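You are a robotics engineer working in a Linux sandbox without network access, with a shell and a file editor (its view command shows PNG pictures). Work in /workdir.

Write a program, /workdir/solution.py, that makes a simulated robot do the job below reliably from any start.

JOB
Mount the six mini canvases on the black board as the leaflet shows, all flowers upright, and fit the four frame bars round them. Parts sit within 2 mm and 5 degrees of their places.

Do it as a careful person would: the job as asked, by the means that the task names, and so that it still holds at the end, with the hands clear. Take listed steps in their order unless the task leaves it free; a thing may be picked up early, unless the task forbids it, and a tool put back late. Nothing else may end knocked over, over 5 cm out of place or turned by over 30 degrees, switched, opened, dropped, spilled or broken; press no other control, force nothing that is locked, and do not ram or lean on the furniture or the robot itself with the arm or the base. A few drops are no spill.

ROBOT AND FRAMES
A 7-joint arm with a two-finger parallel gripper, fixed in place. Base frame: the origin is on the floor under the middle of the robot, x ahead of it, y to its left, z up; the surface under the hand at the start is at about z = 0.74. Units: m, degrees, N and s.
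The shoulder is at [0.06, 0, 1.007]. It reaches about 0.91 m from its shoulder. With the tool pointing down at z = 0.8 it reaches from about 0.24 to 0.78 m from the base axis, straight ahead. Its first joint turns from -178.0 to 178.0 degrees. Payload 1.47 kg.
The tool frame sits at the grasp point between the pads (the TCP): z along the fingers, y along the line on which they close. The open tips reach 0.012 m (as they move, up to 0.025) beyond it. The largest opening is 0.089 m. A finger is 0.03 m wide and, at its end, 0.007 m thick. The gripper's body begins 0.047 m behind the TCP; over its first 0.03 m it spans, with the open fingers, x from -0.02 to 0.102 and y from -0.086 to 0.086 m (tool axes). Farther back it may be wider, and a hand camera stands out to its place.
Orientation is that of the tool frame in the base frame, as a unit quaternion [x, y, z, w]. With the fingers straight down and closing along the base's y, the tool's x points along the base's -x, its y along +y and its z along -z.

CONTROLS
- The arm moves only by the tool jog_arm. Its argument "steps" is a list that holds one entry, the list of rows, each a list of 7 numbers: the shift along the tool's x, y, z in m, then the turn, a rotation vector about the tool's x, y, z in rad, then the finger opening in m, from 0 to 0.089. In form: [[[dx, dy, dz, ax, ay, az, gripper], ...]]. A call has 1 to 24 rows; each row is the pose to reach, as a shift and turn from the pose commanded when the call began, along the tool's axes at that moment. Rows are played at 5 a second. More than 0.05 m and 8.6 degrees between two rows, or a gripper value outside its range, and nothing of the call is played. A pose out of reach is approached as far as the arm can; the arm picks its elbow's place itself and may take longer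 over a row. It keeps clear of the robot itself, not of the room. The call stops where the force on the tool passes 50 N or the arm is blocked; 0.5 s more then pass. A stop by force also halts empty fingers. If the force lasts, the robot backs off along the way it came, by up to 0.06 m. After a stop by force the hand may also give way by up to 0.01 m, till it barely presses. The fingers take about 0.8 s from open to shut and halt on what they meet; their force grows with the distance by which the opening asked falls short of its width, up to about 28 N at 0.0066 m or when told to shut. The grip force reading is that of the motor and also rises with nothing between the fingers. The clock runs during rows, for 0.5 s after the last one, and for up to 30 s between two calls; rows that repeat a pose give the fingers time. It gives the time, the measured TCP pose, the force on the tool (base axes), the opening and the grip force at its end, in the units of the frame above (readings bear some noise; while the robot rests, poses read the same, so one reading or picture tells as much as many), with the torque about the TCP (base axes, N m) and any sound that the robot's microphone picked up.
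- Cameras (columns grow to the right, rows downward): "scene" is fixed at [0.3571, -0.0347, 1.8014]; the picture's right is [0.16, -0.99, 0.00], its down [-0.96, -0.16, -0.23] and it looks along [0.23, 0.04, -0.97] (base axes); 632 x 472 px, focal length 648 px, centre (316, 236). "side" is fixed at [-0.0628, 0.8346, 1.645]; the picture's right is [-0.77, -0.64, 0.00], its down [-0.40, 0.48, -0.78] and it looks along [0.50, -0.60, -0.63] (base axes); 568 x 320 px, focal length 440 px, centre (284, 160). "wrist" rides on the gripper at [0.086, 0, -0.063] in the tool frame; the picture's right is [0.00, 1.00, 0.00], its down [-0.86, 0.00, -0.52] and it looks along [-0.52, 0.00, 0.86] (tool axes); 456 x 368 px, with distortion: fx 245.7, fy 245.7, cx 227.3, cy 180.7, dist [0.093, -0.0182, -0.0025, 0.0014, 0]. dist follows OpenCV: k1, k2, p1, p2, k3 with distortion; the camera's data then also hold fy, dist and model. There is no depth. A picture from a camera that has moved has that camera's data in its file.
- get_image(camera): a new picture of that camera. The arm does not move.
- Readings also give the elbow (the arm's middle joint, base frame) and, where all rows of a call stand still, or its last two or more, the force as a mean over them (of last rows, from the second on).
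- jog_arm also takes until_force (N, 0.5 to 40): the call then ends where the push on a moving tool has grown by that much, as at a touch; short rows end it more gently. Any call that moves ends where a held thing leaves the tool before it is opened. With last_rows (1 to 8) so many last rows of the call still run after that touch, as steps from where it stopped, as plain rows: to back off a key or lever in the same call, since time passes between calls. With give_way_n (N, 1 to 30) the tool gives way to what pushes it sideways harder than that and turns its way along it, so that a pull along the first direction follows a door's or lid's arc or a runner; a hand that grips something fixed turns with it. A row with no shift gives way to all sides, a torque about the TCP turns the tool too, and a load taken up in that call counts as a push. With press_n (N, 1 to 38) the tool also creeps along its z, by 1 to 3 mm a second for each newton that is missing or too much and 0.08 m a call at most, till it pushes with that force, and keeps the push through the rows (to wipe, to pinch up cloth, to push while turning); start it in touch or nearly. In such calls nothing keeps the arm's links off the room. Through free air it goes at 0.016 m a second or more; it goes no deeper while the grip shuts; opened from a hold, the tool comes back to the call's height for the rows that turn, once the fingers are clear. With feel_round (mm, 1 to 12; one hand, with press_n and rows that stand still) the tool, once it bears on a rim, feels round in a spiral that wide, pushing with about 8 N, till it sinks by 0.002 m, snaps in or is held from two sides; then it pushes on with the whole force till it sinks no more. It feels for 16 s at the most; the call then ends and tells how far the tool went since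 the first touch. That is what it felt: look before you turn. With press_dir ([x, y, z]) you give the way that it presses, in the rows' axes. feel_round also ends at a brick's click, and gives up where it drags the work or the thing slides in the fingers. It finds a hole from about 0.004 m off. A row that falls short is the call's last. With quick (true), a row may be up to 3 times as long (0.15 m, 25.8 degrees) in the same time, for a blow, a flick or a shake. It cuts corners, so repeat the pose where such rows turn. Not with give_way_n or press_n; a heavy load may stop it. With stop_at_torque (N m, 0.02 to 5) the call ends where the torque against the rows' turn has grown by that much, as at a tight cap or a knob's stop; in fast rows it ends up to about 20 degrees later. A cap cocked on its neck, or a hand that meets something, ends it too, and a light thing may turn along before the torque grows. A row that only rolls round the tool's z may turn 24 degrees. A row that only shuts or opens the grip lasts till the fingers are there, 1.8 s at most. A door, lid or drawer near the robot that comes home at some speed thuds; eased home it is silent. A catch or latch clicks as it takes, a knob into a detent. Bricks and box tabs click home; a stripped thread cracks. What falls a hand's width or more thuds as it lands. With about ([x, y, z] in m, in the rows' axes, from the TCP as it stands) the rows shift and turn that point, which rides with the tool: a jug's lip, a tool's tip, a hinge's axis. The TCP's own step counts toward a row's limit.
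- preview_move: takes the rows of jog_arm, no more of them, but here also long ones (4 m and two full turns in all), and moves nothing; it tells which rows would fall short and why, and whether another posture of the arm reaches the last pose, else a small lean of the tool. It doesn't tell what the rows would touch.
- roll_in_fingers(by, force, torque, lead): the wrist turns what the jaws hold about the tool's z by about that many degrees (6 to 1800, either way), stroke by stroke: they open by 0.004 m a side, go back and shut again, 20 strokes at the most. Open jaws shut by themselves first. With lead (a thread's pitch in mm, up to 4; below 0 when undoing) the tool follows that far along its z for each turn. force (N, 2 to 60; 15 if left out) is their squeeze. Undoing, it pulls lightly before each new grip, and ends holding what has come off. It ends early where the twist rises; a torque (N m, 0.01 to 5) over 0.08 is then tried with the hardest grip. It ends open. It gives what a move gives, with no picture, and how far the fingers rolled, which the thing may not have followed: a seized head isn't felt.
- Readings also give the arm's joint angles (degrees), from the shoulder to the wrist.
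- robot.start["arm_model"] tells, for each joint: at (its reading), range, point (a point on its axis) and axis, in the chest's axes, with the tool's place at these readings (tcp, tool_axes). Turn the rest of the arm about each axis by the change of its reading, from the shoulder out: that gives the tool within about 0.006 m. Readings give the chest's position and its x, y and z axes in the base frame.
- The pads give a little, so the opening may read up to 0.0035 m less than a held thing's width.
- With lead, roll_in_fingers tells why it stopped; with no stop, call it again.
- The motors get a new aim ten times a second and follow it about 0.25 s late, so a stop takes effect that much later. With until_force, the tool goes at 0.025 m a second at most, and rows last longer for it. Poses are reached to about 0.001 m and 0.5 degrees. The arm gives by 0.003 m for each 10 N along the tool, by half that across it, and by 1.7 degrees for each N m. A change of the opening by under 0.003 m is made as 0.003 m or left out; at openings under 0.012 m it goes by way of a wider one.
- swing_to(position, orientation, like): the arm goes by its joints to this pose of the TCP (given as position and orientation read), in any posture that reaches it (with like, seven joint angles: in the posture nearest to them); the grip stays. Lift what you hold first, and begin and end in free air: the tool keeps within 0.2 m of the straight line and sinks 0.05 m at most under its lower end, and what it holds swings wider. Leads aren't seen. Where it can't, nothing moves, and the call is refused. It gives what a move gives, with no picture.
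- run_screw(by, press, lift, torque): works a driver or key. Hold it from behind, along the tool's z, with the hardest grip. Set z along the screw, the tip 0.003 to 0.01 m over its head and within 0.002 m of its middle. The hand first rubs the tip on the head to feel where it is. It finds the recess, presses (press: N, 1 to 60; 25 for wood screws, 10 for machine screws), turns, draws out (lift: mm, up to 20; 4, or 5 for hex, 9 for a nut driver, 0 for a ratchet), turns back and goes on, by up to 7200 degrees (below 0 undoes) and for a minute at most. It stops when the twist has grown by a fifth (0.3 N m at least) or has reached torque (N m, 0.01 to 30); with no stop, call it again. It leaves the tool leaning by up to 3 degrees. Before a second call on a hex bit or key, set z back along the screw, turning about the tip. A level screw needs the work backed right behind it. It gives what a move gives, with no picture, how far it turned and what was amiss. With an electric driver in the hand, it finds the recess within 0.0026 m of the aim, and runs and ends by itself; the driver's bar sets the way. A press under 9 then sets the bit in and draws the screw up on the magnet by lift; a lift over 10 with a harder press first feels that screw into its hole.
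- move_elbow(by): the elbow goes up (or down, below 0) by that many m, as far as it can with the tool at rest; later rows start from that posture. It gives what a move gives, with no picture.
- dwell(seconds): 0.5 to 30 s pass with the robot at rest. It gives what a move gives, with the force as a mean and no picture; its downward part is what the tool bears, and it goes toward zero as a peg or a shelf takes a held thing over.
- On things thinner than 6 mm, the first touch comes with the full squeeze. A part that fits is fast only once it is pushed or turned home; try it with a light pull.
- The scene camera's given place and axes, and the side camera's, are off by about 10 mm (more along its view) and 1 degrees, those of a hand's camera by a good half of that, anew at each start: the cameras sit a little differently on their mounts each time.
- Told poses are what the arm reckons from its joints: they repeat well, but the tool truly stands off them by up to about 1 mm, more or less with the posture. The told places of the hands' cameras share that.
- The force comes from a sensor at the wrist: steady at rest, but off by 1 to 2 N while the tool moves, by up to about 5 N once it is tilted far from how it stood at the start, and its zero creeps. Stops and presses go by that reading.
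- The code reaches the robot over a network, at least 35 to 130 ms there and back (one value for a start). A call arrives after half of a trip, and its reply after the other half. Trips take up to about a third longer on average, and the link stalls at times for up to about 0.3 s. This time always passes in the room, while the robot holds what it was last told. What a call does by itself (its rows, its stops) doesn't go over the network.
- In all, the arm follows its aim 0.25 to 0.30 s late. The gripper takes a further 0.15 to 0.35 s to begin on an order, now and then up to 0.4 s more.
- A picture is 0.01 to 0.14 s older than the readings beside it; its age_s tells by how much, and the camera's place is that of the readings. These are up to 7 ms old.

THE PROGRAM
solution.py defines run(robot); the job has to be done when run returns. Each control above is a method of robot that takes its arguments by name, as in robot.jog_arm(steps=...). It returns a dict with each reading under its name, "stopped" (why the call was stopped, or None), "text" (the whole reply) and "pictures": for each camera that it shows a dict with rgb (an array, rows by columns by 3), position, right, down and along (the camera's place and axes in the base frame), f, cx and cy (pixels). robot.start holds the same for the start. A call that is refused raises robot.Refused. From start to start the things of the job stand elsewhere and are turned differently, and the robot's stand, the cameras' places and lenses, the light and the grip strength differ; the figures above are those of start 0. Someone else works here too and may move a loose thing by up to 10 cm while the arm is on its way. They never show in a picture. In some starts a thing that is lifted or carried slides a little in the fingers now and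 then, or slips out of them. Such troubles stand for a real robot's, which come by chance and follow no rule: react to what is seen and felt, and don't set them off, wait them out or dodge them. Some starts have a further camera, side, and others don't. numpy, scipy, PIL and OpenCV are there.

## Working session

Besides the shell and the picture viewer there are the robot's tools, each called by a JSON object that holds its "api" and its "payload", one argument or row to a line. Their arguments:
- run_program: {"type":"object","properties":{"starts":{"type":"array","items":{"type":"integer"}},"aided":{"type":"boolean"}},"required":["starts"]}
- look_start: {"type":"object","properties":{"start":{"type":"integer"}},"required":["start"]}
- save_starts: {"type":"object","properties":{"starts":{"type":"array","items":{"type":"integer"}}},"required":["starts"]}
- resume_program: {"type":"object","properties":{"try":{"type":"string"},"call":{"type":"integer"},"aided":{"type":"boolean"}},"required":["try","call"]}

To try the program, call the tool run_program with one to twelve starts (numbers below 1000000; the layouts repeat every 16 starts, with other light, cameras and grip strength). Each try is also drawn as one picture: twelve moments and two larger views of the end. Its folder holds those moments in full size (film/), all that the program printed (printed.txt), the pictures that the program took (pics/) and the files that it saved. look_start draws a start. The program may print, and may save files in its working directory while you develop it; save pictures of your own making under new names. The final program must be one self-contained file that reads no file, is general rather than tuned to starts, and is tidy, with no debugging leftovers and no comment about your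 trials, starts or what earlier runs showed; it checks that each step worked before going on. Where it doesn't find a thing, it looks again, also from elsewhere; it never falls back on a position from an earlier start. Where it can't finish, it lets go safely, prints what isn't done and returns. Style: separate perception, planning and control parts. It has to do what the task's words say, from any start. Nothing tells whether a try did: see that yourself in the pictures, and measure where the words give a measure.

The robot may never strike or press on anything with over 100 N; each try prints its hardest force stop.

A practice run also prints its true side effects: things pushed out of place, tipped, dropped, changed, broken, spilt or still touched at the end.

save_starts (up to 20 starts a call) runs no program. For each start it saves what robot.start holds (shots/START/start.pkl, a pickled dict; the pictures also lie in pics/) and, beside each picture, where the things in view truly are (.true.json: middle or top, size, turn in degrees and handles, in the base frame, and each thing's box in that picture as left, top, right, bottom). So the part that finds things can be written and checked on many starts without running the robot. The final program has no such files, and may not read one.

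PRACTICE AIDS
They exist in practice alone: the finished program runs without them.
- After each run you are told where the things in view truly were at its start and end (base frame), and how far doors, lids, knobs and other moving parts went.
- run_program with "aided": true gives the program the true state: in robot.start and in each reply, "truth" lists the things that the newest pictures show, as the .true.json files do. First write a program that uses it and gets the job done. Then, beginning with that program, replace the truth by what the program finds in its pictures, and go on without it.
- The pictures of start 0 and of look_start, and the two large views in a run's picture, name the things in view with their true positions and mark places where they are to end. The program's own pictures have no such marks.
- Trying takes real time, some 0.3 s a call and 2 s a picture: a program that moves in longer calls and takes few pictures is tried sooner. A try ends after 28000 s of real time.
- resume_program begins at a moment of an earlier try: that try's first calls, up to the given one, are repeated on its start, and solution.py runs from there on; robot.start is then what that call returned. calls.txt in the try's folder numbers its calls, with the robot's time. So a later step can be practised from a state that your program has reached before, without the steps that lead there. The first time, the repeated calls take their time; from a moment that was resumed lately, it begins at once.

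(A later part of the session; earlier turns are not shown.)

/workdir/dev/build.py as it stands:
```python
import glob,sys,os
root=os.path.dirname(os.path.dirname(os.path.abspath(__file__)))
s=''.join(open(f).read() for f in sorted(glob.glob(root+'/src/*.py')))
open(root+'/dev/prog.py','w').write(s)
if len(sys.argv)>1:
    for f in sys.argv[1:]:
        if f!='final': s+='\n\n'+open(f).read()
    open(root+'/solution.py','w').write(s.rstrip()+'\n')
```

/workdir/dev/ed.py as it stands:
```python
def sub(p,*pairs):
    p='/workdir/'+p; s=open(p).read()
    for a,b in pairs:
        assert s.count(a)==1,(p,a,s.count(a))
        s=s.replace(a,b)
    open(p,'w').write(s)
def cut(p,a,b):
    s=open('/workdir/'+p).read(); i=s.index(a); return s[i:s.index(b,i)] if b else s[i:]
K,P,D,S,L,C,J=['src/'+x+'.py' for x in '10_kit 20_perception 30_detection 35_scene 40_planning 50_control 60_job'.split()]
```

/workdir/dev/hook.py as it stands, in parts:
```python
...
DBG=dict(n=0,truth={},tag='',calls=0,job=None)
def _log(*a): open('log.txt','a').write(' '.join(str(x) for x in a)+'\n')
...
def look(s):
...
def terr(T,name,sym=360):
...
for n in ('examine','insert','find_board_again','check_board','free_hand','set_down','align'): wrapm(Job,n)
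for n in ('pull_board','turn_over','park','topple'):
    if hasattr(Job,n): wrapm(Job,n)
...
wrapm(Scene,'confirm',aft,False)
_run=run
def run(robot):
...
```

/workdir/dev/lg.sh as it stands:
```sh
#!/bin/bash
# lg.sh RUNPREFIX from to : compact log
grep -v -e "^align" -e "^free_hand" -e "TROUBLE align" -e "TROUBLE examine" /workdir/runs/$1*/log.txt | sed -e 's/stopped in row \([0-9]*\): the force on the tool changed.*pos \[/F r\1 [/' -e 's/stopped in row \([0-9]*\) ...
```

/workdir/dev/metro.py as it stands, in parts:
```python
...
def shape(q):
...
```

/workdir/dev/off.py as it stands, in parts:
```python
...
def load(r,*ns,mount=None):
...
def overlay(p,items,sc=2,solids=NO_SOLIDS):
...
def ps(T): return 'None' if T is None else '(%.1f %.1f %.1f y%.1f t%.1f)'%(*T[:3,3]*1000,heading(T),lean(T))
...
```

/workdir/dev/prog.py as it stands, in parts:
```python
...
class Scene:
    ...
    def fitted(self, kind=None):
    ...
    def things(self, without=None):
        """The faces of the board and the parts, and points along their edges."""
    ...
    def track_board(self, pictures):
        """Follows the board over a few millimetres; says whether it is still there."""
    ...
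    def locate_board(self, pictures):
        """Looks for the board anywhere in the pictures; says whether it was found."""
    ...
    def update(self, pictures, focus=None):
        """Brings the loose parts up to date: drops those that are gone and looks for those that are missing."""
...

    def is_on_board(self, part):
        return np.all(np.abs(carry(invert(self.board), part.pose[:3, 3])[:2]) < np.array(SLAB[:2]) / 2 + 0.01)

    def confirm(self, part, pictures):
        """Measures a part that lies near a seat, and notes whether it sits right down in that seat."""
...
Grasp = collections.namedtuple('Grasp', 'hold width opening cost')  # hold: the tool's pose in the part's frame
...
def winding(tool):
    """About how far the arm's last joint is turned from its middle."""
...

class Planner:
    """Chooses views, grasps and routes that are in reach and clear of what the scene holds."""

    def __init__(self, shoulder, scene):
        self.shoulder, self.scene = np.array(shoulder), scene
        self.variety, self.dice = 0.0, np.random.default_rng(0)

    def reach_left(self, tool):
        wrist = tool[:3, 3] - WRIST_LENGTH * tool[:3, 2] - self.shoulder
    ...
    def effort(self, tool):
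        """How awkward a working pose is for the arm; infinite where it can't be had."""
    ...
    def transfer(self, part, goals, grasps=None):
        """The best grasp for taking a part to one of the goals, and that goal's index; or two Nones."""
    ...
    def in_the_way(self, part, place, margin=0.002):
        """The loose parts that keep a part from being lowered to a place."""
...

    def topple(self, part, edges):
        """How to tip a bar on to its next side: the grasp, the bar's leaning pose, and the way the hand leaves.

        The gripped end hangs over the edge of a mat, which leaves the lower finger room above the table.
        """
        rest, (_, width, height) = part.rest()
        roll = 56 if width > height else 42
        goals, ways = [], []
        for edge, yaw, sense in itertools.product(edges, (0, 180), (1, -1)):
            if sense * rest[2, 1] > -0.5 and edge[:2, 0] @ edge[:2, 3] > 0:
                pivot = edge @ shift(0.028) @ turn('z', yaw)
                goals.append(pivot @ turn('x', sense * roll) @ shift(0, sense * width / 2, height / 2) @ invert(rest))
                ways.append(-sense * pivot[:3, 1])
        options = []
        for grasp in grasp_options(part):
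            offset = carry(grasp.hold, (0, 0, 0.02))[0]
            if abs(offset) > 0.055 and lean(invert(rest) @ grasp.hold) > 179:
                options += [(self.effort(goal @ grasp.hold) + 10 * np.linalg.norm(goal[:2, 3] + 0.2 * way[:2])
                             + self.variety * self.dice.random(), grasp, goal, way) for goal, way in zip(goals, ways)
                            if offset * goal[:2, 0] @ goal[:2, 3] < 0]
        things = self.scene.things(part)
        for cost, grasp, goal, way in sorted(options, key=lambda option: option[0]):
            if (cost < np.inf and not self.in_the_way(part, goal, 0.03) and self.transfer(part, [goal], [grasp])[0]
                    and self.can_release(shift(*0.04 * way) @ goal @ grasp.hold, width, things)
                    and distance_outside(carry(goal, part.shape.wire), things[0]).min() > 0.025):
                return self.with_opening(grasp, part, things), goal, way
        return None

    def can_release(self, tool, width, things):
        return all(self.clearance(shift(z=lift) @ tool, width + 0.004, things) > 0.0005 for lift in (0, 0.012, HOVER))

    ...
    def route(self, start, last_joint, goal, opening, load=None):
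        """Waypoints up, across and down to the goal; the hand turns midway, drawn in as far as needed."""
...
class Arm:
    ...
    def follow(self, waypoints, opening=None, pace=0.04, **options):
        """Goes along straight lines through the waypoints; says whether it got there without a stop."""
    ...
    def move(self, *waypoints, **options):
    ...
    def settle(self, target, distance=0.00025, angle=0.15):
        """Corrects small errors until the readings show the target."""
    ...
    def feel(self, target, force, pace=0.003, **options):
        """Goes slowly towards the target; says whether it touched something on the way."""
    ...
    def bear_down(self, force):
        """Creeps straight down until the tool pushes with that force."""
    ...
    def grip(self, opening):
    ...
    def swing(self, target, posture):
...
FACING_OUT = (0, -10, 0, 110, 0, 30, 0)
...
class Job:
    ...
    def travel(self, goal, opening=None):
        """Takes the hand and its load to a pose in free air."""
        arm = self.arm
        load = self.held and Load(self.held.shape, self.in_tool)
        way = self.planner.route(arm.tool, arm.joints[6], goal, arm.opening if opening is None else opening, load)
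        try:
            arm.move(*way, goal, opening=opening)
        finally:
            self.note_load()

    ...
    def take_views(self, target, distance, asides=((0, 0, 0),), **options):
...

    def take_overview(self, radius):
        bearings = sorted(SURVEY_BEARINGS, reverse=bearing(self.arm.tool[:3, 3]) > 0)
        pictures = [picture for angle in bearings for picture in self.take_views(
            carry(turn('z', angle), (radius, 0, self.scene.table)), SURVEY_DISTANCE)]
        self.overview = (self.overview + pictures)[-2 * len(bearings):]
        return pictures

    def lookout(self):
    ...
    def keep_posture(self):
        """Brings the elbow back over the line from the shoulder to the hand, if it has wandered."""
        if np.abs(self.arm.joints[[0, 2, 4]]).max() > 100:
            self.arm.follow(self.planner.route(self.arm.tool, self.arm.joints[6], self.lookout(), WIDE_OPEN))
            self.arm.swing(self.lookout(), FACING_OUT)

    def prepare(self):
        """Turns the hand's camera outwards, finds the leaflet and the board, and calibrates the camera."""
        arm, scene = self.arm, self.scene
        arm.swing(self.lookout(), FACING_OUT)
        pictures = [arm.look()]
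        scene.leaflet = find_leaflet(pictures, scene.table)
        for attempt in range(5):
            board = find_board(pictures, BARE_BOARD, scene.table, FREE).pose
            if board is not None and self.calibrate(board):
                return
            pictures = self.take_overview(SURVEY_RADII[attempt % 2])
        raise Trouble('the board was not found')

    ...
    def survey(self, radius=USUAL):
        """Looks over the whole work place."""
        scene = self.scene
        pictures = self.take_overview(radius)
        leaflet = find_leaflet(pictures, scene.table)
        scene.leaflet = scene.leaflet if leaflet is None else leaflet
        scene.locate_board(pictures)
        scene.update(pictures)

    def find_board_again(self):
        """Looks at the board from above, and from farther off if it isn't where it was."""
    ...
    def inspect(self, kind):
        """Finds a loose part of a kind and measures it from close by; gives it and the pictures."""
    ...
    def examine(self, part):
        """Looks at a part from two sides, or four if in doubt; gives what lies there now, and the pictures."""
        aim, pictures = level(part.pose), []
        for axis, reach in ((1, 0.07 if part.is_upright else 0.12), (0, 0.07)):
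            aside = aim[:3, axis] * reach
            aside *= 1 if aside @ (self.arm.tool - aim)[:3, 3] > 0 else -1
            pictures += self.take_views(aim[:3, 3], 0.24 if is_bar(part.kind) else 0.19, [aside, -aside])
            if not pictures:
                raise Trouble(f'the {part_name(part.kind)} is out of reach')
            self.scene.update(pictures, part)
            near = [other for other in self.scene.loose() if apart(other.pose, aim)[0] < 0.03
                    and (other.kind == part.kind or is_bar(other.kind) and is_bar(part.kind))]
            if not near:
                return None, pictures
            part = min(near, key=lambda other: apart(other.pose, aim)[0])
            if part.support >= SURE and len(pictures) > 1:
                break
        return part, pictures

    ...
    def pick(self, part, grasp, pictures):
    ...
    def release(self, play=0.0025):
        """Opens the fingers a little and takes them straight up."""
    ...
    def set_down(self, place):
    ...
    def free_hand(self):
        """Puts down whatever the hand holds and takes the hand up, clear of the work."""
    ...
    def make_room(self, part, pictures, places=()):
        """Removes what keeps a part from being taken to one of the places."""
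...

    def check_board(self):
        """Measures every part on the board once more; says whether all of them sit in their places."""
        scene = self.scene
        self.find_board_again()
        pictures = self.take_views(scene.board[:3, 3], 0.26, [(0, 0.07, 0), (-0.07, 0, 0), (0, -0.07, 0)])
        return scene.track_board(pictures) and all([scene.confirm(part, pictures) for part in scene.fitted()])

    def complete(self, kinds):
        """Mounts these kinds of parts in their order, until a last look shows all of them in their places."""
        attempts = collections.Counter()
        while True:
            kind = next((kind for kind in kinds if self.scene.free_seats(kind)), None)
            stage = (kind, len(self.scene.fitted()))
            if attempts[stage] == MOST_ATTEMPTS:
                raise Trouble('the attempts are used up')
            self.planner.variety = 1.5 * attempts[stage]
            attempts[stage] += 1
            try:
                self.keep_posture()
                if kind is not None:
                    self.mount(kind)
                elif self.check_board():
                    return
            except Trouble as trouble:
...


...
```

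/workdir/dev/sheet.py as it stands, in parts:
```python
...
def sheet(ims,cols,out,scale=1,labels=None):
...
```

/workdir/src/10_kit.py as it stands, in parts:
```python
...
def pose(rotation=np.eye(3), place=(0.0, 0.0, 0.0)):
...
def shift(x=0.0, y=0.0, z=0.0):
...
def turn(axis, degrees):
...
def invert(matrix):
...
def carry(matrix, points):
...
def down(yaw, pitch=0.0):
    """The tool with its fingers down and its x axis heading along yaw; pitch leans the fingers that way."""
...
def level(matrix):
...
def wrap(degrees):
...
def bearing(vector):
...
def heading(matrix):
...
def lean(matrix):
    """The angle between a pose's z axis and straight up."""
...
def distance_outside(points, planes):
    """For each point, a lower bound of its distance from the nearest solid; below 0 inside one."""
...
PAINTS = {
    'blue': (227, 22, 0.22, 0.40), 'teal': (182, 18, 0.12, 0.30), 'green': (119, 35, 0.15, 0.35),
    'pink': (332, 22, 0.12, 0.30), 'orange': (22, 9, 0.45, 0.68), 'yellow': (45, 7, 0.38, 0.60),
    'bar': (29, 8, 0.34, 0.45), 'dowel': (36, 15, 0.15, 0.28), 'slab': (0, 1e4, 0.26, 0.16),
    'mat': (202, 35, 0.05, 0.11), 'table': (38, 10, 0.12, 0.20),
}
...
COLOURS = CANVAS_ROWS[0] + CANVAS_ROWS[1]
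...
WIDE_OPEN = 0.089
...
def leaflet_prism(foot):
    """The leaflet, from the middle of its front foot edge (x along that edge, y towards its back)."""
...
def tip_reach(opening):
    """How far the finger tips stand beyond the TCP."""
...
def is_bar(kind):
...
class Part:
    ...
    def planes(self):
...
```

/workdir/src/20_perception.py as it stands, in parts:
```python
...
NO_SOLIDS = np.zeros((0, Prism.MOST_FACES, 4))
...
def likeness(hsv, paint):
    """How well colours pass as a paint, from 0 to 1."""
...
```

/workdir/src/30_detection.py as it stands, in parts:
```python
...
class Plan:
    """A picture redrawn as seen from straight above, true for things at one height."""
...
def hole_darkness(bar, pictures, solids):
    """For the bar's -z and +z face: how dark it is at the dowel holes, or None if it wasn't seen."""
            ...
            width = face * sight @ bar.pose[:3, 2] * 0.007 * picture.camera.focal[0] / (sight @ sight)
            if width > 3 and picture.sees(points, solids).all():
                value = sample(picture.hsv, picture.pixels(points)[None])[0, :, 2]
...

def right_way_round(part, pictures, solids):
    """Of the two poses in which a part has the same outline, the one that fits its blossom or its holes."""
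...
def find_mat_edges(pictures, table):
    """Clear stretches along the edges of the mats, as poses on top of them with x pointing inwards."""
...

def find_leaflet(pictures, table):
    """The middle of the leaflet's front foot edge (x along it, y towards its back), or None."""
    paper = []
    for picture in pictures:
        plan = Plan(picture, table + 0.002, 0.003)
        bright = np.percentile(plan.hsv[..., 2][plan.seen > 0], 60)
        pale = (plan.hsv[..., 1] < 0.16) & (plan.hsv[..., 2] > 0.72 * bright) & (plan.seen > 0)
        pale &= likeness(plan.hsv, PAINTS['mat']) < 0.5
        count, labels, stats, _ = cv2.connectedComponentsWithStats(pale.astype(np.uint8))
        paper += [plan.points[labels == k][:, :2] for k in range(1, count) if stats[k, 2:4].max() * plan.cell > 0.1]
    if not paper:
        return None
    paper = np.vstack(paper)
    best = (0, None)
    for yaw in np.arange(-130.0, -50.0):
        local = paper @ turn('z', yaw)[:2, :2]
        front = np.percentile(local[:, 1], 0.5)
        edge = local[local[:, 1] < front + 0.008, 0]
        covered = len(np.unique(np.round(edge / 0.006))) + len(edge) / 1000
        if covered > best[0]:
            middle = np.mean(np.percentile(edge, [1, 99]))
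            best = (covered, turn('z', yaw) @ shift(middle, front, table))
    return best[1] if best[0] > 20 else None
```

```bash
cd /workdir; dev/lg.sh 014_start8 84 92 | grep -e confirm -e check -e '->' | head -24; echo; dev/lg.sh 014_start15 87 156 | grep -e '->' -e stop -e TROUBLE| cut -c1-130; echo; dev/lg.sh 014_start9 100 130 | grep -e '->' -e stop -e TROUBLE -e ^[a-z] | cut -c1-130 | head -24
```

```text
check_board call 377 pic 84
 confirm blue True [-0.1 0.2 -0.2] [-0.3 2.1 0.2] [-0.6 0.2 -0.9 0.5 2.1]
 confirm teal True [ 0.2 -0.5 0.7] [-0.4 0.1 -0.1] [-0.8 0.3 0. 0.3 0.5]
 confirm green True [-0.1 -0.4 -0.1] [-0.4 -1.7 0.1] [-0.2 -0.1 -0.8 0.5 1.8]
 confirm pink True [-0.1 -0.6 0.3] [-1.3 1.1 -0. ] [-0.9 -0.3 -0.2 0.3 1.8]
 confirm orange True [-0.2 -0.1 1.2] [-1.6 0.5 0.1] [0.1 0.1 0.7 0.5 1.7]
 confirm yellow True [ 0.5 -0.4 0.7] [-1.5 -1.3 -0.2] [-0.8 -0.3 0.1 0.2 2.1]
 confirm long True [-0.1 0.1 0.1] [0.2 0. 0. ] [0.3 0.3 0.1 0.4 0.3]
 confirm long False [ 0.4 -0.5 5.4] [0.4 0.1 0.1] [-1. -0.3 5.1 0.4 0.3]
 confirm short True [-0.3 -0. -0.9] [0.2 0.1 0.3] [-0.7 0.2 -1. 0.7 0.2]
 confirm short True [ 0.1 0.5 -1.3] [ 0.2 0.1 -0.1] [-1. 0.6 -1.5 0.3 0.3]
 -> long(688.1 -45.2 768.8 y-95.6 t0.4) s0.92 [ 0.1 -0.2 -0.2 0.4 0.4]
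 confirm long True [-0.1 0.5 -0.1] [-0. -0.1 -0. ] [-0. -0. -0.2 0.4 0.2]
check_board call 389 pic 90
 confirm blue True [0.1 0.2 0.3] [-0.3 1.8 0.2] [-0.3 0. -0.4 0.5 1.8]
 confirm teal True [ 0.3 -0.5 1.2] [-0.2 -0.1 -0. ] [-0.6 0.1 0.5 0.3 0.4]
 confirm green True [-0.1 -0.4 0.5] [-0.2 -1.7 0.1] [ 0.1 -0.2 -0.1 0.5 1.7]
 confirm pink True [ 0.2 -0.5 0.8] [-0.9 1. -0. ] [-0.6 -0.6 0.3 0.3 1.4]
 confirm orange True [-0.1 -0.1 1.5] [-0.7 0.1 0. ] [ 0.2 -0. 1.1 0.4 0.9]
 confirm yellow True [ 0.5 -0.2 1.2] [-1. -1.2 -0.2] [-0.4 -0.3 0.8 0.1 1.6]
 confirm long True [-0.1 0.4 -0.3] [0.2 0.1 0.1] [ 0.3 0.2 -0.1 0.4 0.3]
 confirm short True [ 0. -0.5 0.2] [ 0.2 -0.1 0.1] [-0.7 0.6 0.1 0.5 0.3]
 confirm short True [ 0.1 0.1 -0.7] [0.2 0.2 0. ] [-0.7 0.2 -0.8 0.4 0.4]
 confirm long False [ 0.3 -0.7 7. ] [ 0.5 -0.3 0. ] [-1. -0.2 6.7 0.4 0.4]

 -> short(621.6 -356.2 759.5 y-166.6 t9.4) s0.93 [-0.4 -1.2 -0.5 -0.6 -0.6]
 -> short(621.6 -356.1 759.7 y-166.6 t9.2) s0.93 [-0.4 -1.1 -0.3 -0.6 -0.8] open 31.6 w 16.0 pitch 13 cost 0.5 j [-40. 52. 8. 66. 
 stop 403 LEFT r5 [ 667.8 -268.7 851.6] [ 0.1 0. -0.4]
 TROUBLE insert the arm fell short (stopped in row 5: the held thing left the tool)
 -> short(647.3 -301.0 753.5 y12.6 t89.5) s0.93 [ -0.7 -1. -0.5 179.6 -0.5]
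 -> short(647.0 -301.2 753.3 y12.6 t89.6) s0.93 [ -1. -1.2 -0.7 179.6 -0.4] open 46.0 w 29.9 pitch 1 cost 3.0 j [-13. 41. -22. 91.
 stop 440 F r8 [ 447.3 -317.4 774.6] [ 0.4 -0.2 0.1]
 -> short(494.2 -280.8 753.1 y32.2 t89.8) s1.00 [ -0.8 -0.8 -0.9 -179.8 -0.2]
 -> short(494.2 -280.9 753.3 y32.2 t89.6) s1.00 [ -0.8 -0.9 -0.7 -179.8 -0.4] open 46.0 w 29.9 pitch 1 cost 7.0 j [ 74. -58. -102.
 stop 481 F r8 [ 468.7 -351.2 775. ] [ 0.2 -0.3 0. ]
 -> short(534.2 -338.4 752.7 y35.0 t89.6) s0.92 [ -0.8 -0.4 -1.3 -180. -0.4]
 -> short(534.2 -338.5 752.9 y35.1 t89.8) s0.92 [ -0.8 -0.5 -1.1 -179.9 -0.2] open 46.0 w 29.9 pitch 0 cost 7.0 j [-68. 35. 30. 10
 stop 526 F r8 [ 444.7 -299.5 774.9] [0.4 0. 0.1]
 -> short(511.4 -293.8 753.3 y27.7 t89.4) s0.93 [ -0.6 -0.8 -0.7 179.7 -0.6]
 -> short(511.2 -293.9 753.2 y27.7 t89.3) s0.93 [ -0.8 -0.9 -0.8 179.7 -0.7] open 46.0 w 29.9 pitch 1 cost 7.0 j [-67. 25. 29. 119
 stop 570 F r9 [ 460.5 -254.8 774.7] [0.3 0.2 0.5]
 -> short(513.5 -222.4 759.7 y-149.1 t179.8) s0.93 [-0.5 -0.4 -1.3 -0.1 -0.2]
 -> short(513.5 -222.6 760.0 y-149.1 t179.9) s0.93 [-0.5 -0.6 -1. -0.1 -0.1] open 31.6 w 16.0 pitch 0 cost 7.0 j [-30. 26. 10. 111
 stop 607 LEFT r18 [ 497.6 -309.4 842.2] [ 0.1 0.6 -0.1]
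 TROUBLE topple the arm fell short (stopped in row 18: the held thing left the tool)
 -> short(541.7 -342.9 753.2 y145.0 t89.6) s0.99 [ -0.3 -0.9 -0.8 -180. -0.4]
 -> short(541.5 -342.9 753.3 y145.1 t89.5) s0.99 [ -0.5 -0.9 -0.7 -179.9 -0.5] open 46.0 w 29.9 pitch 0 cost 7.0 j [-53. 26. 18. 1
 stop 648 LEFT r11 [484. 345.6 838.2] [-0.1 0.9 0.2]
 TROUBLE topple the arm fell short (stopped in row 11: the held thing left the tool)
 -> short(583.1 377.4 760.5 y3.5 t0.1) s0.99 [ 0.1 -0.6 -0.5 -0.5 0.1]
 -> short(583.0 377.3 760.6 y3.5 t0.0) s0.99 [ 0. -0.7 -0.4 -0.5 0. ] open 31.6 w 16.0 pitch 0 cost 0.0 j [ 17. 52. 27. 72. -24. 6

topple call 423 pic 100 long
pick call 437 pic 107 long
 -> long(526.4 335.1 760.9 y-23.4 t179.8) s0.96 [ 0.4 0.1 -0.1 -0.4 -0.2] open 31.6 w 15.9 pitch 0 cost 3.0 j [ -7. 42. 56. 107. -
 stop 452 F r7 [473.7 450.1 781.9] [ 0.4 -0.4 0.6]
swing from [-38. -36. 39. 150. 49. 27. -36.]
inspect call 459 pic 108 long
examine call 459 pic 108 long
 -> long(517.7 409.0 754.3 y-35.9 t90.0) s0.98 [-0.3 -1. 0.3 0.1 0. ]
topple call 463 pic 110 long
pick call 477 pic 117 long
 -> long(517.7 409.0 754.3 y-35.9 t90.1) s0.98 [-0.3 -1. 0.3 0.1 0.1] open 46.0 w 30.0 pitch 0 cost 7.0 j [ 19. 43. 35. 93. -29. 5
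 stop 492 F r8 [463.5 351.3 775.4] [ 0.7 -0.2 1.9]
inspect call 496 pic 118 long
examine call 496 pic 118 long
 -> long(520.9 333.1 752.9 y-22.2 t89.4) s0.93 [-0.1 0.1 -1.1 -0.2 -0.6]
topple call 500 pic 120 long
pick call 514 pic 127 long
 TROUBLE pick the arm fell short (out of reach)
 TROUBLE topple the arm fell short (out of reach)
inspect call 517 pic 127 long
examine call 517 pic 127 long
 TROUBLE inspect the arm fell short (out of reach)
inspect call 522 pic 128 long
examine call 522 pic 128 long
```

```bash
cd /workdir/dev; python3 - <<'E'
from off import *
P=load('014_start11',8,9,10,11,12,13)
sheet([overlay(p,[],1) for p in P],3,'/workdir/view/a.png')
E
```

```text
(no output)
```

View /workdir/view/a.png

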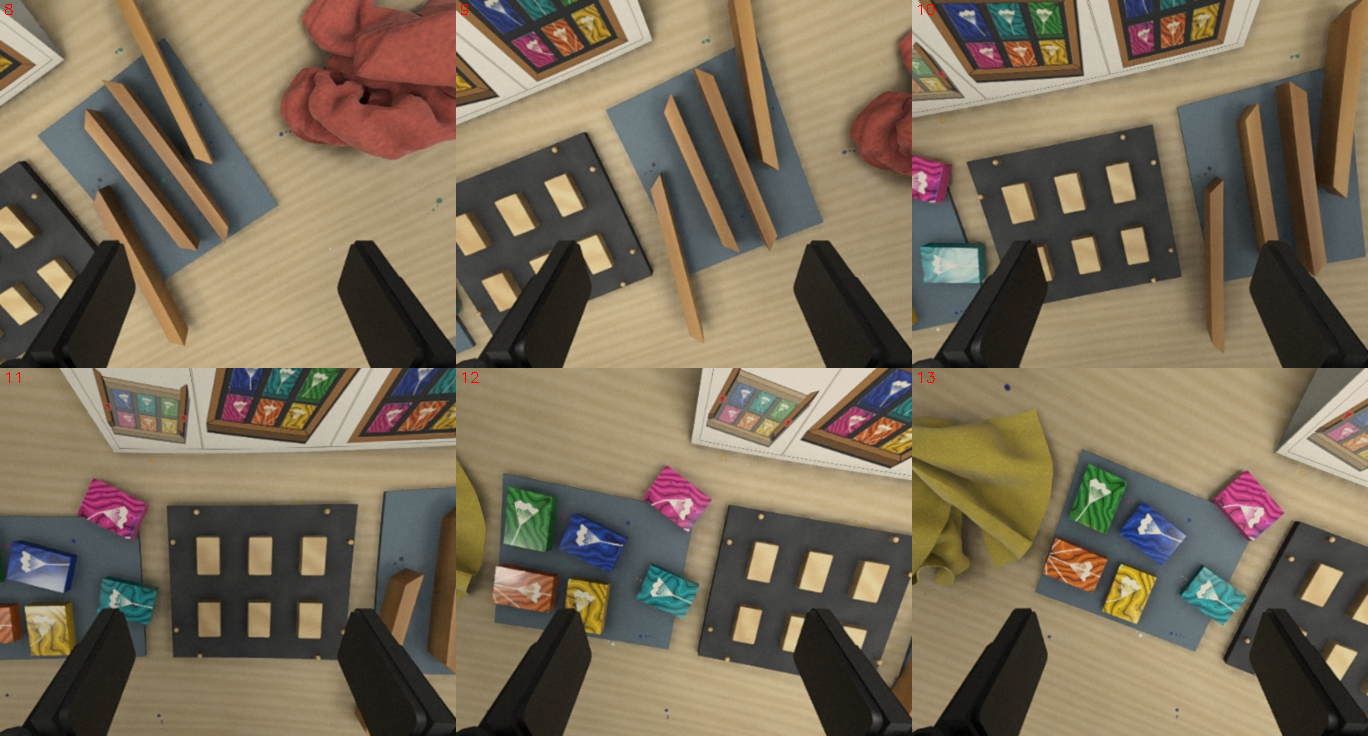

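```bash
cd /workdir/dev
python3 - <<'E'
from off import *
P=load('014_start15',90,91,100,101)+load('014_start9',76,77)
sheet([overlay(p,[],1) for p in P],3,'/workdir/view/a.png')
E
grep -A3 'pick call 514' ../runs/014_start9/log.txt; sed -n 512,522p ../runs/014_start9/calls.txt | cut -c1-260; python3 -c "
from off import *
for p in load('014_start9',118,119,126): print(p.d['joints'].round(),ps(p.tool))"
```

```text
pick call 514 pic 127 long
  TROUBLE pick the arm fell short (out of reach)
  TROUBLE topple the arm fell short (out of reach)
free_hand call 515 pic 127
512 858.1 s get_image
513 860.0 s jog_arm
514 860.0 s get_image
515 866.7 s jog_arm
516 867.7 s jog_arm
517 868.5 s jog_arm
518 872.9 s jog_arm
519 873.0 s get_image
520 875.5 s jog_arm
521 876.5 s jog_arm
522 877.5 s jog_arm
[  58.   23.  -36.  100. -160.  -48.  162.] (465.5 253.2 909.1 y32.2 t164.8)
[  54.   58.  -48.   47. -138.  -72.  169.] (536.1 375.6 909.1 y32.2 t165.1)
[ -10.   48.  -62.   64. -131.  -75.  149.] (513.7 -334.7 974.7 y-32.8 t164.5)
```

View /workdir/view/a.png

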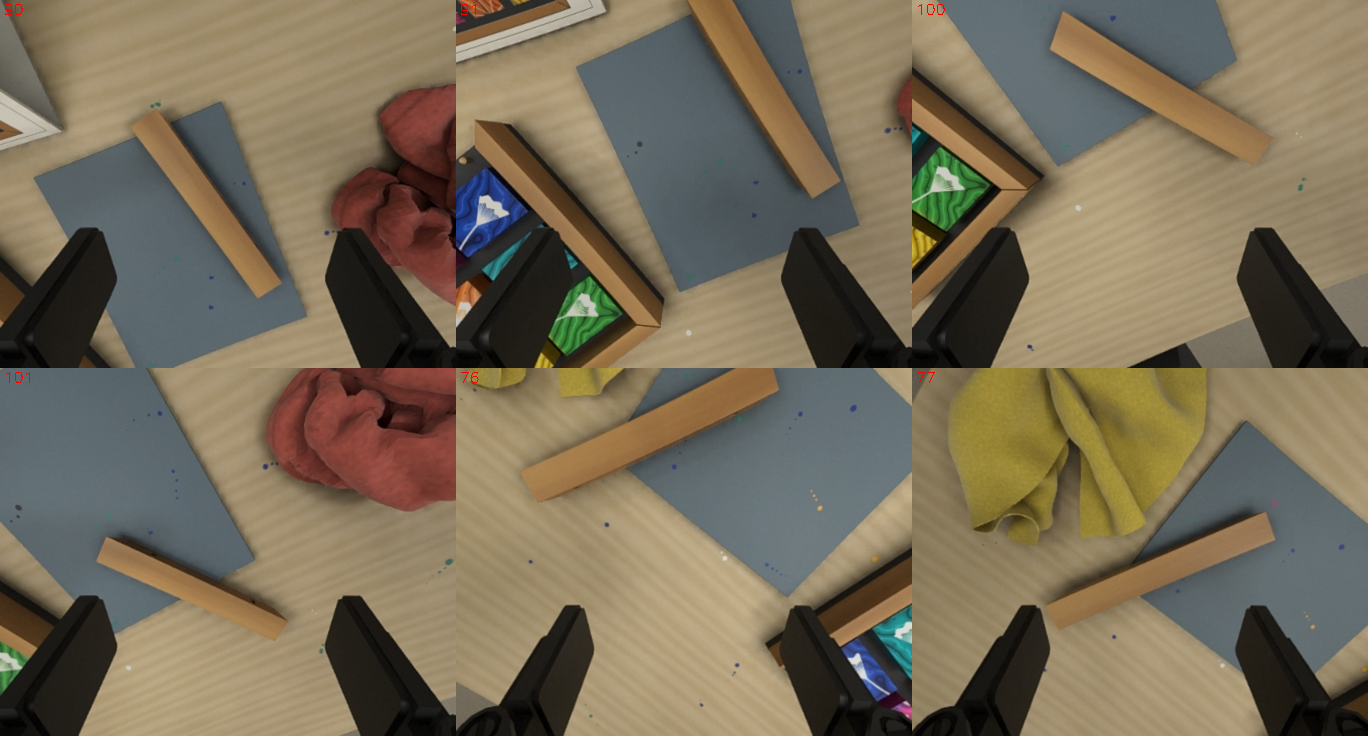

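```bash
cd /workdir/dev; cat > x3.py <<'E'
def tr(job,kind,near):
    p=job.arm.look(); c=[t for t in DBG['truth'] if t['name'].startswith(kind) and 'yaw' in t]
    t=min(c,key=lambda t:np.linalg.norm(near-np.array(t['centre']))); return t
def tip(job,part,sense,theta,rho,offset,low=None,gap=.004):
    arm=job.arm; rest,(_,w,h)=part.rest(); base=level(part.pose@rest)
    if abs(winding(base@down(0)))>100: base=base@turn('z',180); sense=-sense
    if offset*base[:2,0]@base[:2,3]>0: offset=-offset
    th=np.radians(theta)
    e=(.007*np.sin(th) if theta else h-.010) if low is None else low
    width=w*np.cos(th)+(h-max(e,0))*np.sin(th)
    G=base@shift(offset,sense*w/2,-h/2+max(e,0))@turn('x',-sense*theta)@shift(0,-sense*width/2,min(e,0))@down(0)@shift(z=-tip_reach(width))
    job.travel(G@shift(z=-.045),width+.006)
    arm.move(G@shift(z=-.02)); arm.settle(G@shift(z=-.02))
    arm.move(G@shift(z=-.004),pace=.004); arm.settle(G@shift(z=-.004))
    if theta and low is None:
        arm.move(shift(z=.002)@G,pace=.002); arm.settle(shift(z=.002)@G)
        if arm.feel(shift(z=-.003)@G,3,pace=.001): arm.bear_down(1.5)
    else: arm.move(G,pace=.002); arm.settle(G)
    dz=(arm.tool[:3,3]-G[:3,3])*1e3
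    arm.grip(0.0 if w<.02 else .015); o0=arm.opening
    piv=base@shift(0,-sense*w/2,-h/2); T0=arm.tool
    at=lambda a,z: shift(z=z)@piv@turn('x',sense*a)@invert(piv)@T0
    arm.move(at(0,.004),pace=.002); t0=tr(job,part.kind,base[:3,3])['tilt']
    arm.move(*[at(a,.005) for a in np.linspace(0,theta+rho,12)[1:]])
    arm.settle(at(theta+rho,.005)); t1=tr(job,part.kind,base[:3,3])['tilt']; o1=arm.opening
    if arm.feel(at(theta+rho,-.004),3,pace=.001): arm.bear_down(1.5)
    dz2=(arm.tool[2,3]-at(theta+rho,0)[2,3])*1e3; t2=tr(job,part.kind,base[:3,3])['tilt']
    arm.grip(arm.opening+gap); t3=tr(job,part.kind,base[:3,3])['tilt']
    way=-sense*base[:3,1]
    arm.move(shift(*(way*.025+[0,0,.006 if theta else 0]))@arm.tool,pace=.003); arm.move(shift(z=.04)@arm.tool,pace=.01)
    t4=tr(job,part.kind,base[:3,3])
    print(f'th{theta} rho{rho} low{low} dz{dz.round(1)} open {width*1e3:.1f} {o0*1e3:.1f} {o1*1e3:.1f} touch {dz2:.1f} tilts',t0,t1,t2,t3,t4['tilt'],'j',arm.joints.round()[[0,4,5,6]])
    part.pose=piv@turn('x',sense*90)@invert(piv)@part.pose
def holes(job,part):
    yaw=wrap(bearing(part.pose[:3,2])-bearing(part.pose[:3,3])); yaw=yaw if abs(yaw)<=90 else wrap(yaw+180)
    DBG['tag']='holes'; P=job.take_views(part.pose[:3,3],.2,yaw=yaw,pitch=-15); DBG['tag']=''
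    d=hole_darkness(part,P,job.scene.things(part)[0]); part.pose=right_way_round(part,P,NO_SOLIDS); print('  holes pic',DBG['n'],d,terr(part.pose,part.kind))
def run(robot):
    job=Job(robot); job.prepare(); job.survey(); sc=job.scene
    part,P=job.inspect('short')
    places=[shift(.375,-.22,sc.table+.015)@turn('z',y) for y in (-10,170)]
    g,i=job.planner.transfer(part,places); job.pick(part,g,P); job.set_down(places[i])
    trials=[(18,48),(18,48),(15,48),(21,48),(18,52),(21,44),(24,46),(18,48)]
    for n in range(22):
        if not trials: break
        try:
            job.keep_posture()
            part,P=job.examine(part)
            rest,size=part.rest()
            if size[1]<.02:
                s=-1 if (part.pose@rest)[1,1]*(part.pose[1,3]+.22)<0 else 1
                tip(job,part,s,0,42,0.,gap=.006)
            else:
                holes(job,part); rest,size=part.rest()
                tip(job,part,1 if rest[2,1]>0 else -1,*trials.pop(0),0.)
        except Trouble as e: print('T',e); job.free_hand()
E
python3 build.py hook.py x3.py
```

```text
(no output)
```

{"api": "run_program", "payload": {
  "starts": [6],
  "aided": true
}}

```text
start 6: the program ran to its end; ended at 690 s after 421 calls; force stops 0; side effects: none; picture: runs/015_start6/film.png
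truly, at the start (base frame, m): backing board middle [0.678, -0.053, 0.753], turned -91.0 degrees; blue mini canvas middle [0.689, 0.21, 0.753], turned -171.0 degrees; teal mini canvas middle [0.555, 0.136, 0.753], turned 130.0 degrees; green mini canvas middle [0.712, 0.315, 0.753], turned -95.0 degrees; yellow mini canvas middle [0.583, 0.231, 0.753], turned 82.0 degrees; orange mini canvas middle [0.612, 0.32, 0.753], turned 85.0 degrees; pink mini canvas middle [0.762, 0.119, 0.751], turned 70.0 degrees; long frame bar middle [0.643, -0.254, 0.761], turned -173.0 degrees; short frame bar middle [0.675, -0.287, 0.761], turned -173.0 degrees; long frame bar middle [0.655, -0.353, 0.761], turned 7.0 degrees; short frame bar middle [0.661, -0.403, 0.761], turned 7.0 degrees; frame bar board middle [0.652, -0.328, 0.743], turned -83.0 degrees; red painting t-shirt middle [0.606, -0.578, 0.775], its own corners (two of the hem, then the upper outer ends) [[0.547, -0.603, 0.741], [0.597, -0.556, 0.741], [0.712, -0.589, 0.741], [0.631, -0.618, 0.741]], the middle of its top edge [0.622, -0.6, 0.817], 17% lying open
truly, at the end (base frame, m): backing board middle [0.678, -0.053, 0.753], turned -91.0 degrees; blue mini canvas middle [0.689, 0.21, 0.753], turned -171.0 degrees; teal mini canvas middle [0.555, 0.136, 0.753], turned 130.0 degrees; green mini canvas middle [0.712, 0.315, 0.753], turned -95.0 degrees; yellow mini canvas middle [0.583, 0.231, 0.753], turned 82.0 degrees; orange mini canvas middle [0.612, 0.32, 0.753], turned 85.0 degrees; pink mini canvas middle [0.762, 0.119, 0.751], turned 70.0 degrees; long frame bar middle [0.643, -0.254, 0.761], turned -173.0 degrees; short frame bar middle [0.386, -0.17, 0.748], turned 169.0 degrees; long frame bar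 middle [0.655, -0.353, 0.761], turned 7.0 degrees; short frame bar middle [0.661, -0.403, 0.761], turned 7.0 degrees; frame bar board middle [0.652, -0.328, 0.743], turned -83.0 degrees; mini canvas board middle [0.658, 0.237, 0.743], turned -93.0 degrees
th0 rho42 lowNone dz[-0.7  0.2 -0.7] open 15.6 16.0 16.0 touch 0.5 tilts 0 42 42 50 90 j [-76.  20.  74. -56.]
  holes pic 27 [None, np.float32(-0.013008654)] [ 0.3 -0.3 -0.3 -0.1 -0. ]
th18 rho48 lowNone dz[-0.2  0.   0.2] open 32.7 32.0 32.0 touch 0.6 tilts 90 24 24 90 90 j [-34. -65.  58.  56.]
  holes pic 35 [np.float32(-0.016002059), None] [-0.3  0.4 -1.6 -0.4  0.4]
th18 rho48 lowNone dz[-0.1 -0.4  1.4] open 32.7 32.0 32.0 touch 0.9 tilts 90 24 24 90 90 j [ -8. -62.  57.  56.]
  holes pic 43 [np.float32(-0.011428356), None] [-0.4  0.1 -0.9 -0.6  0.2]
th15 rho48 lowNone dz[ 0.3 -0.7  0.8] open 32.5 32.0 32.0 touch 0.9 tilts 90 27 27 90 90 j [ 18. -60.  56.  55.]
  holes pic 51 [np.float32(-0.007676244), None] [ 0.5 -0.2 -0.6 -0.1  0.2]
th21 rho48 lowNone dz[-0.   0.3  0.6] open 32.7 15.6 15.1 touch -3.5 tilts 90 90 90 90 90 j [ 62. -51.  50.  51.]
  holes pic 59 [np.float32(-0.00896126), None] [ 0.3  0.  -0.4 -0.1  0.2]
th18 rho52 lowNone dz[ 0.4 -0.5 -0. ] open 32.7 32.0 32.0 touch 2.3 tilts 90 20 20 90 90 j [112. -74.  85.  69.]
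  holes pic 67 [np.float32(-0.006586075), None] [-0.2 -0.4 -0.7 -0.1 -0. ]
th21 rho44 lowNone dz[ 0.1 -0.3  0.4] open 32.7 15.6 15.1 touch -3.7 tilts 90 90 90 90 90 j [-29. -56.  58.  55.]
  holes pic 75 [np.float32(-0.016296148), None] [-0.  -0.5 -0.5 -0.1 -0.1]
th24 rho46 lowNone dz[0.2 0.  0.6] open 32.6 11.6 15.6 touch -4.1 tilts 90 90 90 90 90 j [ -9. -55.  60.  56.]
  holes pic 83 [np.float32(-0.0039589405), None] [-0.3 -0.3 -0.9  0.  -0. ]
th18 rho48 lowNone dz[-0.8 -0.3  0.7] open 32.7 32.0 32.0 touch 0.5 tilts 90 24 24 90 90 j [ 13. -54.  60.  57.]
```

```bash
cd /workdir/dev
python3 - <<'E'
from ed import *
sub(D,(cut(D,"def find_leaflet",None),'''def find_leaflet(pictures, table):
    """The middle of the leaflet's front foot edge (x along it, y towards its back), or None.

    That edge is the longest straight line with bare table before it and white paper behind.
    """
    foot = [np.zeros((0, 2))]
    for picture in pictures:
        plan = Plan(picture, table + 0.002, 0.003)
        seen = plan.seen > 0
        bright = np.percentile(plan.hsv[..., 2][seen], 60)
        paper = seen & (plan.hsv[..., 1] < 0.16) & (plan.hsv[..., 2] > 0.6 * bright)
        paper &= likeness(plan.hsv, PAINTS['mat']) < 0.5
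        bare = seen & (likeness(plan.hsv, PAINTS['table']) > 0.5) & ~paper
        foot.append(plan.points[paper & np.roll(bare, 3, 1) & np.roll(bare, 6, 1) & ~np.roll(paper, 2, 1)][:, :2])
    foot = np.vstack(foot)
    best = (0.22, None)
    for yaw in np.arange(-130.0, -50.0, 0.5):
        local = foot @ turn('z', yaw)[:2, :2]
        cells = np.unique(np.round(local / 0.008), axis=0) * 0.008
        for front, count in zip(*np.unique(cells[:, 1], return_counts=True)):
            if count * 0.008 > best[0]:
                middle = np.median(cells[cells[:, 1] == front, 0])
                best = (count * 0.008, turn('z', yaw) @ shift(middle, front, table))
    return best[1]


'''),("if width > 3 and","if width > 4.3 and"))
sub(S,("    def is_on_board(self","""    def place_leaflet(self, foot):
        \"\"\"Takes note of the leaflet, unless it wasn't seen or would stand where other things lie.\"\"\"
        if foot is not None:
            if distance_outside(self.things()[1], leaflet_prism(foot).planes[None]).min(initial=1.0) > -0.008:
                self.leaflet = foot

    def is_on_board(self"""))
sub(L,("class Planner:",'''def tipping_grasps(part, sense):
    """Ways to take a bar near an end for a roll about its length.

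    One that lies flat is taken across its diagonal, with the hand leaning against the sense of the roll.
    """
    rest, (_, width, height) = part.rest()
    slant, low = (15, 0.0025) if width > height else (0, height - 0.010)
    across = carry(turn('x', -slant), (0, width, height - low))[1]
    for offset, yaw in itertools.product((0.065, -0.065), (0, 180)):
        tips = shift(offset, sense * width / 2, low - height / 2) @ turn('x', -sense * slant)
        yield Grasp(rest @ tips @ shift(y=-sense * across / 2) @ down(yaw) @ shift(z=-tip_reach(across)), across, None, 0)


class Planner:'''),
(cut(L,"    def topple(self","    def can_release"),'''    def topple(self, part, edges):
        """How to tip a bar on to its next side: the grasp, its pose past the balance, and the one it falls to.

        The gripped end hangs over the edge of a mat, which leaves the lower finger room above the table.
        """
        rest, (_, width, height) = part.rest()
        senses = [sense for sense in (1, -1) if sense * rest[2, 1] > -0.5]
        options = []
        for edge, yaw, sense in itertools.product(edges, (0, 180), senses):
            pivot = edge @ shift(0.028) @ turn('z', yaw)
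            leaning, fallen = (pivot @ turn('x', sense * roll) @ shift(0, sense * width / 2, height / 2) @ invert(rest)
                               for roll in (70 if width > height else 42, 90))
            for grasp in tipping_grasps(part, sense):
                if (invert(edge) @ leaning @ grasp.hold)[0, 3] < 0:
                    cost = self.effort(part.pose @ grasp.hold) + self.effort(leaning @ grasp.hold)
                    cost += 10 * np.linalg.norm(carry(leaning @ grasp.hold, (0, 0, -0.25))[:2])
                    options.append((cost + self.variety * self.dice.random(), grasp, leaning, fallen))
        things = self.scene.things(part)
        for cost, grasp, leaning, fallen in sorted(options, key=lambda option: option[0]):
            if (cost < np.inf and not self.in_the_way(part, leaning, 0.03)
                    and distance_outside(carry(leaning, part.shape.wire), things[0]).min() > 0.025
                    and self.can_release(leaning @ grasp.hold @ shift(z=-0.03), grasp.width, things)):
                opened = self.transfer(part, [leaning], [grasp])[0]
                if opened:
                    return opened, leaning, fallen
        return None

'''))
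sub(J,(cut(J,"    def topple(self","    def check_board"),'''    def look_for_holes(self, bar):
        """Looks at one side of a lying bar, to tell which side has the dowel holes."""
        yaw = wrap(2 * (bearing(bar.pose[:3, 2]) - bearing(bar.pose[:3, 3]))) / 2
        pictures = self.take_views(bar.pose[:3, 3], 0.2, yaw=yaw, pitch=-15)
        solids = self.scene.things(without=bar)[0]
        bar.pose = right_way_round(bar, pictures, solids)
        return any(darkness is not None for darkness in hole_darkness(bar, pictures, solids))

    def topple(self, part, pictures):
        """Tips a bar over by a quarter turn: it is leant on one edge, past its balance, and let go."""
        scene, arm = self.scene, self.arm
        edges = find_mat_edges(self.take_overview(USUAL - 0.07), scene.table)
        plan = (lean(part.pose) > 135 or self.look_for_holes(part)) and self.planner.topple(part, edges)
        if not plan:
            self.make_room(part, pictures)
            return
        grasp, leaning, fallen = plan
        self.pick(part, grasp, pictures)
        goal = leaning @ invert(self.in_tool)
        self.travel(shift(z=0.02) @ goal)
        arm.settle(shift(z=0.01) @ goal, 0.0005, 0.3)
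        arm.feel(shift(z=-0.004) @ goal, 3, pace=0.002)
        arm.bear_down(2.5)
        arm.grip(arm.opening + 0.004)
        self.held, part.pose = None, fallen
        arm.move(arm.tool @ shift(z=-0.03), pace=0.003)
        arm.move(shift(z=0.04) @ arm.tool, pace=0.01)

'''),
("        scene.leaflet = find_leaflet(pictures, scene.table)\n","        scene.place_leaflet(find_leaflet(pictures, scene.table))\n"),
("""        leaflet = find_leaflet(pictures, scene.table)
        scene.leaflet = scene.leaflet if leaflet is None else leaflet
        scene.locate_board(pictures)
        scene.update(pictures)
""","""        scene.locate_board(pictures)
        scene.update(pictures)
        scene.place_leaflet(find_leaflet(pictures, scene.table))
"""),
("""        \"\"\"Brings the elbow back over the line from the shoulder to the hand, if it has wandered.\"\"\"
        if np.abs(self.arm.joints[[0, 2, 4]]).max() > 100:
            self.arm.follow(self.planner.route(self.arm.tool, self.arm.joints[6], self.lookout(), WIDE_OPEN))
            self.arm.swing(self.lookout(), FACING_OUT)
""","""        \"\"\"Swings the empty hand back to the lookout if the arm's joints have wandered towards their limits.\"\"\"
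        arm = self.arm
        if not self.held and (np.abs(arm.joints[[0, 2, 4]]).max() > 100 or arm.joints[5] < 0):
            arm.follow([shift(z=max(self.scene.table + 0.16 - arm.tool[2, 3], 0.0)) @ arm.tool])
            arm.follow(self.planner.route(arm.tool, arm.joints[6], self.lookout(), arm.opening))
            arm.swing(self.lookout(), FACING_OUT)
"""),
("        arm = self.arm\n        load = self.held","        arm = self.arm\n        self.keep_posture()\n        load = self.held"),
("                self.keep_posture()\n                if kind","                if kind"),
("""        aim, pictures = level(part.pose), []
        for axis, reach in ((1, 0.07 if part.is_upright else 0.12), (0, 0.07)):
            aside = aim[:3, axis] * reach
            aside *= 1 if aside @ (self.arm.tool - aim)[:3, 3] > 0 else -1
            pictures += self.take_views(aim[:3, 3], 0.24 if is_bar(part.kind) else 0.19, [aside, -aside])
""","""        aim, pictures = level(part.pose), []
        for axis in (1, 0):
            pictures += self.take_pair(part, aim[:3, axis])
"""),
("    def take_overview(self","""    def take_pair(self, part, direction):
        \"\"\"Two close views of a part, apart along a direction; the nearer one first.\"\"\"
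        aside = 0.07 * direction * (1 if direction @ (self.arm.tool - part.pose)[:3, 3] > 0 else -1)
        return self.take_views(part.pose[:3, 3], 0.24 if is_bar(part.kind) else 0.19, [aside, -aside])

    def take_overview(self"""),
("""        return scene.track_board(pictures) and all([scene.confirm(part, pictures) for part in scene.fitted()])
""","""        return scene.track_board(pictures) and all([
            scene.confirm(part, pictures) or scene.confirm(part, self.take_pair(part, part.pose[:3, 1]))
            for part in scene.fitted()])
"""))
sub('dev/hook.py',("('pull_board','turn_over','park','topple')","('pull_board','look_for_holes','park','topple')"),
("_run=run","""_hd=hole_darkness
def hole_darkness(b,P,s):
    r=_hd(b,P,s)
    if DBG['tag']=='look_for_holes': _log('   holes',[x and round(float(x),2) for x in r],terr(b.pose,b.kind))
    return r
_run=run"""))
E
python3 build.py; cat > t9.py <<'E'
from off import *
for R in sorted(glob.glob('/workdir/runs/01[34]_*')):
    R=R.split('/')[-1]
    ns=[int(f.split('/')[-1][1:4]) for f in sorted(glob.glob(f'/workdir/runs/{R}/p*_survey.pkl'))][:7]
    P1=load(R,1,mount=1); P=load(R,*ns); t=[x for p in P1+P for x in p.truth if 'leaflet' in x['name']][0]
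    T=shift(*t['centre'])@turn('z',t['yaw'])@shift(0,-.0965,0)
    t0=time.time()
    print(R,*[None if f is None else np.r_[(invert(T)@f)[:2,3]*1e3,heading(f)-t['yaw']].round() for f in (find_leaflet(P1,.74),find_leaflet(P,.74))],round(time.time()-t0,1))
E
python3 t9.py
```

```text
013_start10 [ 8. -4. -0.] [ 150. -287.    2.] 0.3
013_start14 [86. 14.  0.] None 0.3
013_start2 [-5.  5. -2.] [42.  3. -1.] 0.3
013_start3 [6. 8. 0.] [ 195. -325.   -5.] 0.3
013_start4 [-5. 19.  0.] [ 4.  3. -1.] 0.2
013_start5 [-13.   6.   0.] [ 216. -330.   -8.] 0.3
013_start6 [ -2. -11.  -2.] None 0.3
013_start7 [-10.  10.  -0.] None 0.2
014_start0 [-8.  8. -0.] [-0.  6.  1.] 0.4
014_start1 [ 2. 21.  0.] [2. 5. 0.] 0.4
014_start11 [13.  9.  1.] [-3.  6. -1.] 0.4
014_start12 [-0. 13. -1.] [ 1.  6. -0.] 0.4
014_start13 [ 1. 27. -0.] [-1.  2. -1.] 0.4
014_start15 [-9. 20. -0.] [-3.  5. -2.] 0.4
014_start8 [1. 1. 0.] [-3.  9.  0.] 0.4
014_start9 [-3. -1. -1.] [-3.  7. -1.] 0.4
```

```bash
cd /workdir/dev; sed -i 's/(plan.hsv\[..., 2\] > 0.6 \* bright)/(plan.hsv[..., 2] > 0.75 * bright)/; s/best = (0.22, None)/best = (0.26, None)/' ../src/30_detection.py; python3 build.py; python3 t9.py | awk '{printf "%s; ",$0}'; cat > x4.py <<'E'
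def run(robot):
    job=Job(robot); job.prepare(); job.survey(); sc=job.scene; job.complete(COLOURS)
    for n in range(16):
        try:
            job.planner.variety=3.
            kind='short' if n//8 else 'long'
            part,P=job.inspect(kind) if n%8==0 or part is None else job.examine(part)
            e=terr(part.pose,part.kind); t0=lean(part.pose)
            if t0<45: lean_=globals()['lean']; lfh=job.look_for_holes; job.look_for_holes=lambda p:True; job.topple(part,P); job.look_for_holes=lfh
            else: job.topple(part,P)
            print(n,kind,'tilt %.0f'%t0,'at',ps(part.pose),end=' | ' if t0<45 else '\n')
        except Trouble as e: print('T',e); job.free_hand()
E
python3 build.py hook.py x4.py
```

```text
013_start10 [ 8. -4. -0.] None 0.3; 013_start14 [86. 14.  0.] None 0.3; 013_start2 [-5.  5. -2.] [42.  3. -1.] 0.3; 013_start3 [6. 8. 0.] None 0.2; 013_start4 [-5. 19.  0.] [ 4.  3. -1.] 0.3; 013_start5 [-13.   6.   0.] None 0.3; 013_start6 [ -2. -11.  -2.] None 0.3; 013_start7 [-10.  10.  -0.] None 0.2; 014_start0 [-8.  8. -0.] [-0.  6.  1.] 0.4; 014_start1 [ 2. 21.  0.] [2. 5. 0.] 0.4; 014_start11 [13.  9.  1.] [-3.  6. -1.] 0.4; 014_start12 [-0. 13. -1.] [ 1.  6. -0.] 0.4; 014_start13 [ 1. 27. -0.] [-1.  2. -1.] 0.3; 014_start15 [-9. 20. -0.] [-3.  5. -2.] 0.3; 014_start8 [1. 1. 0.] [-3.  9.  0.] 0.3; 014_start9 [-3. -1. -1.] [-3.  7. -1.] 0.3; 
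```

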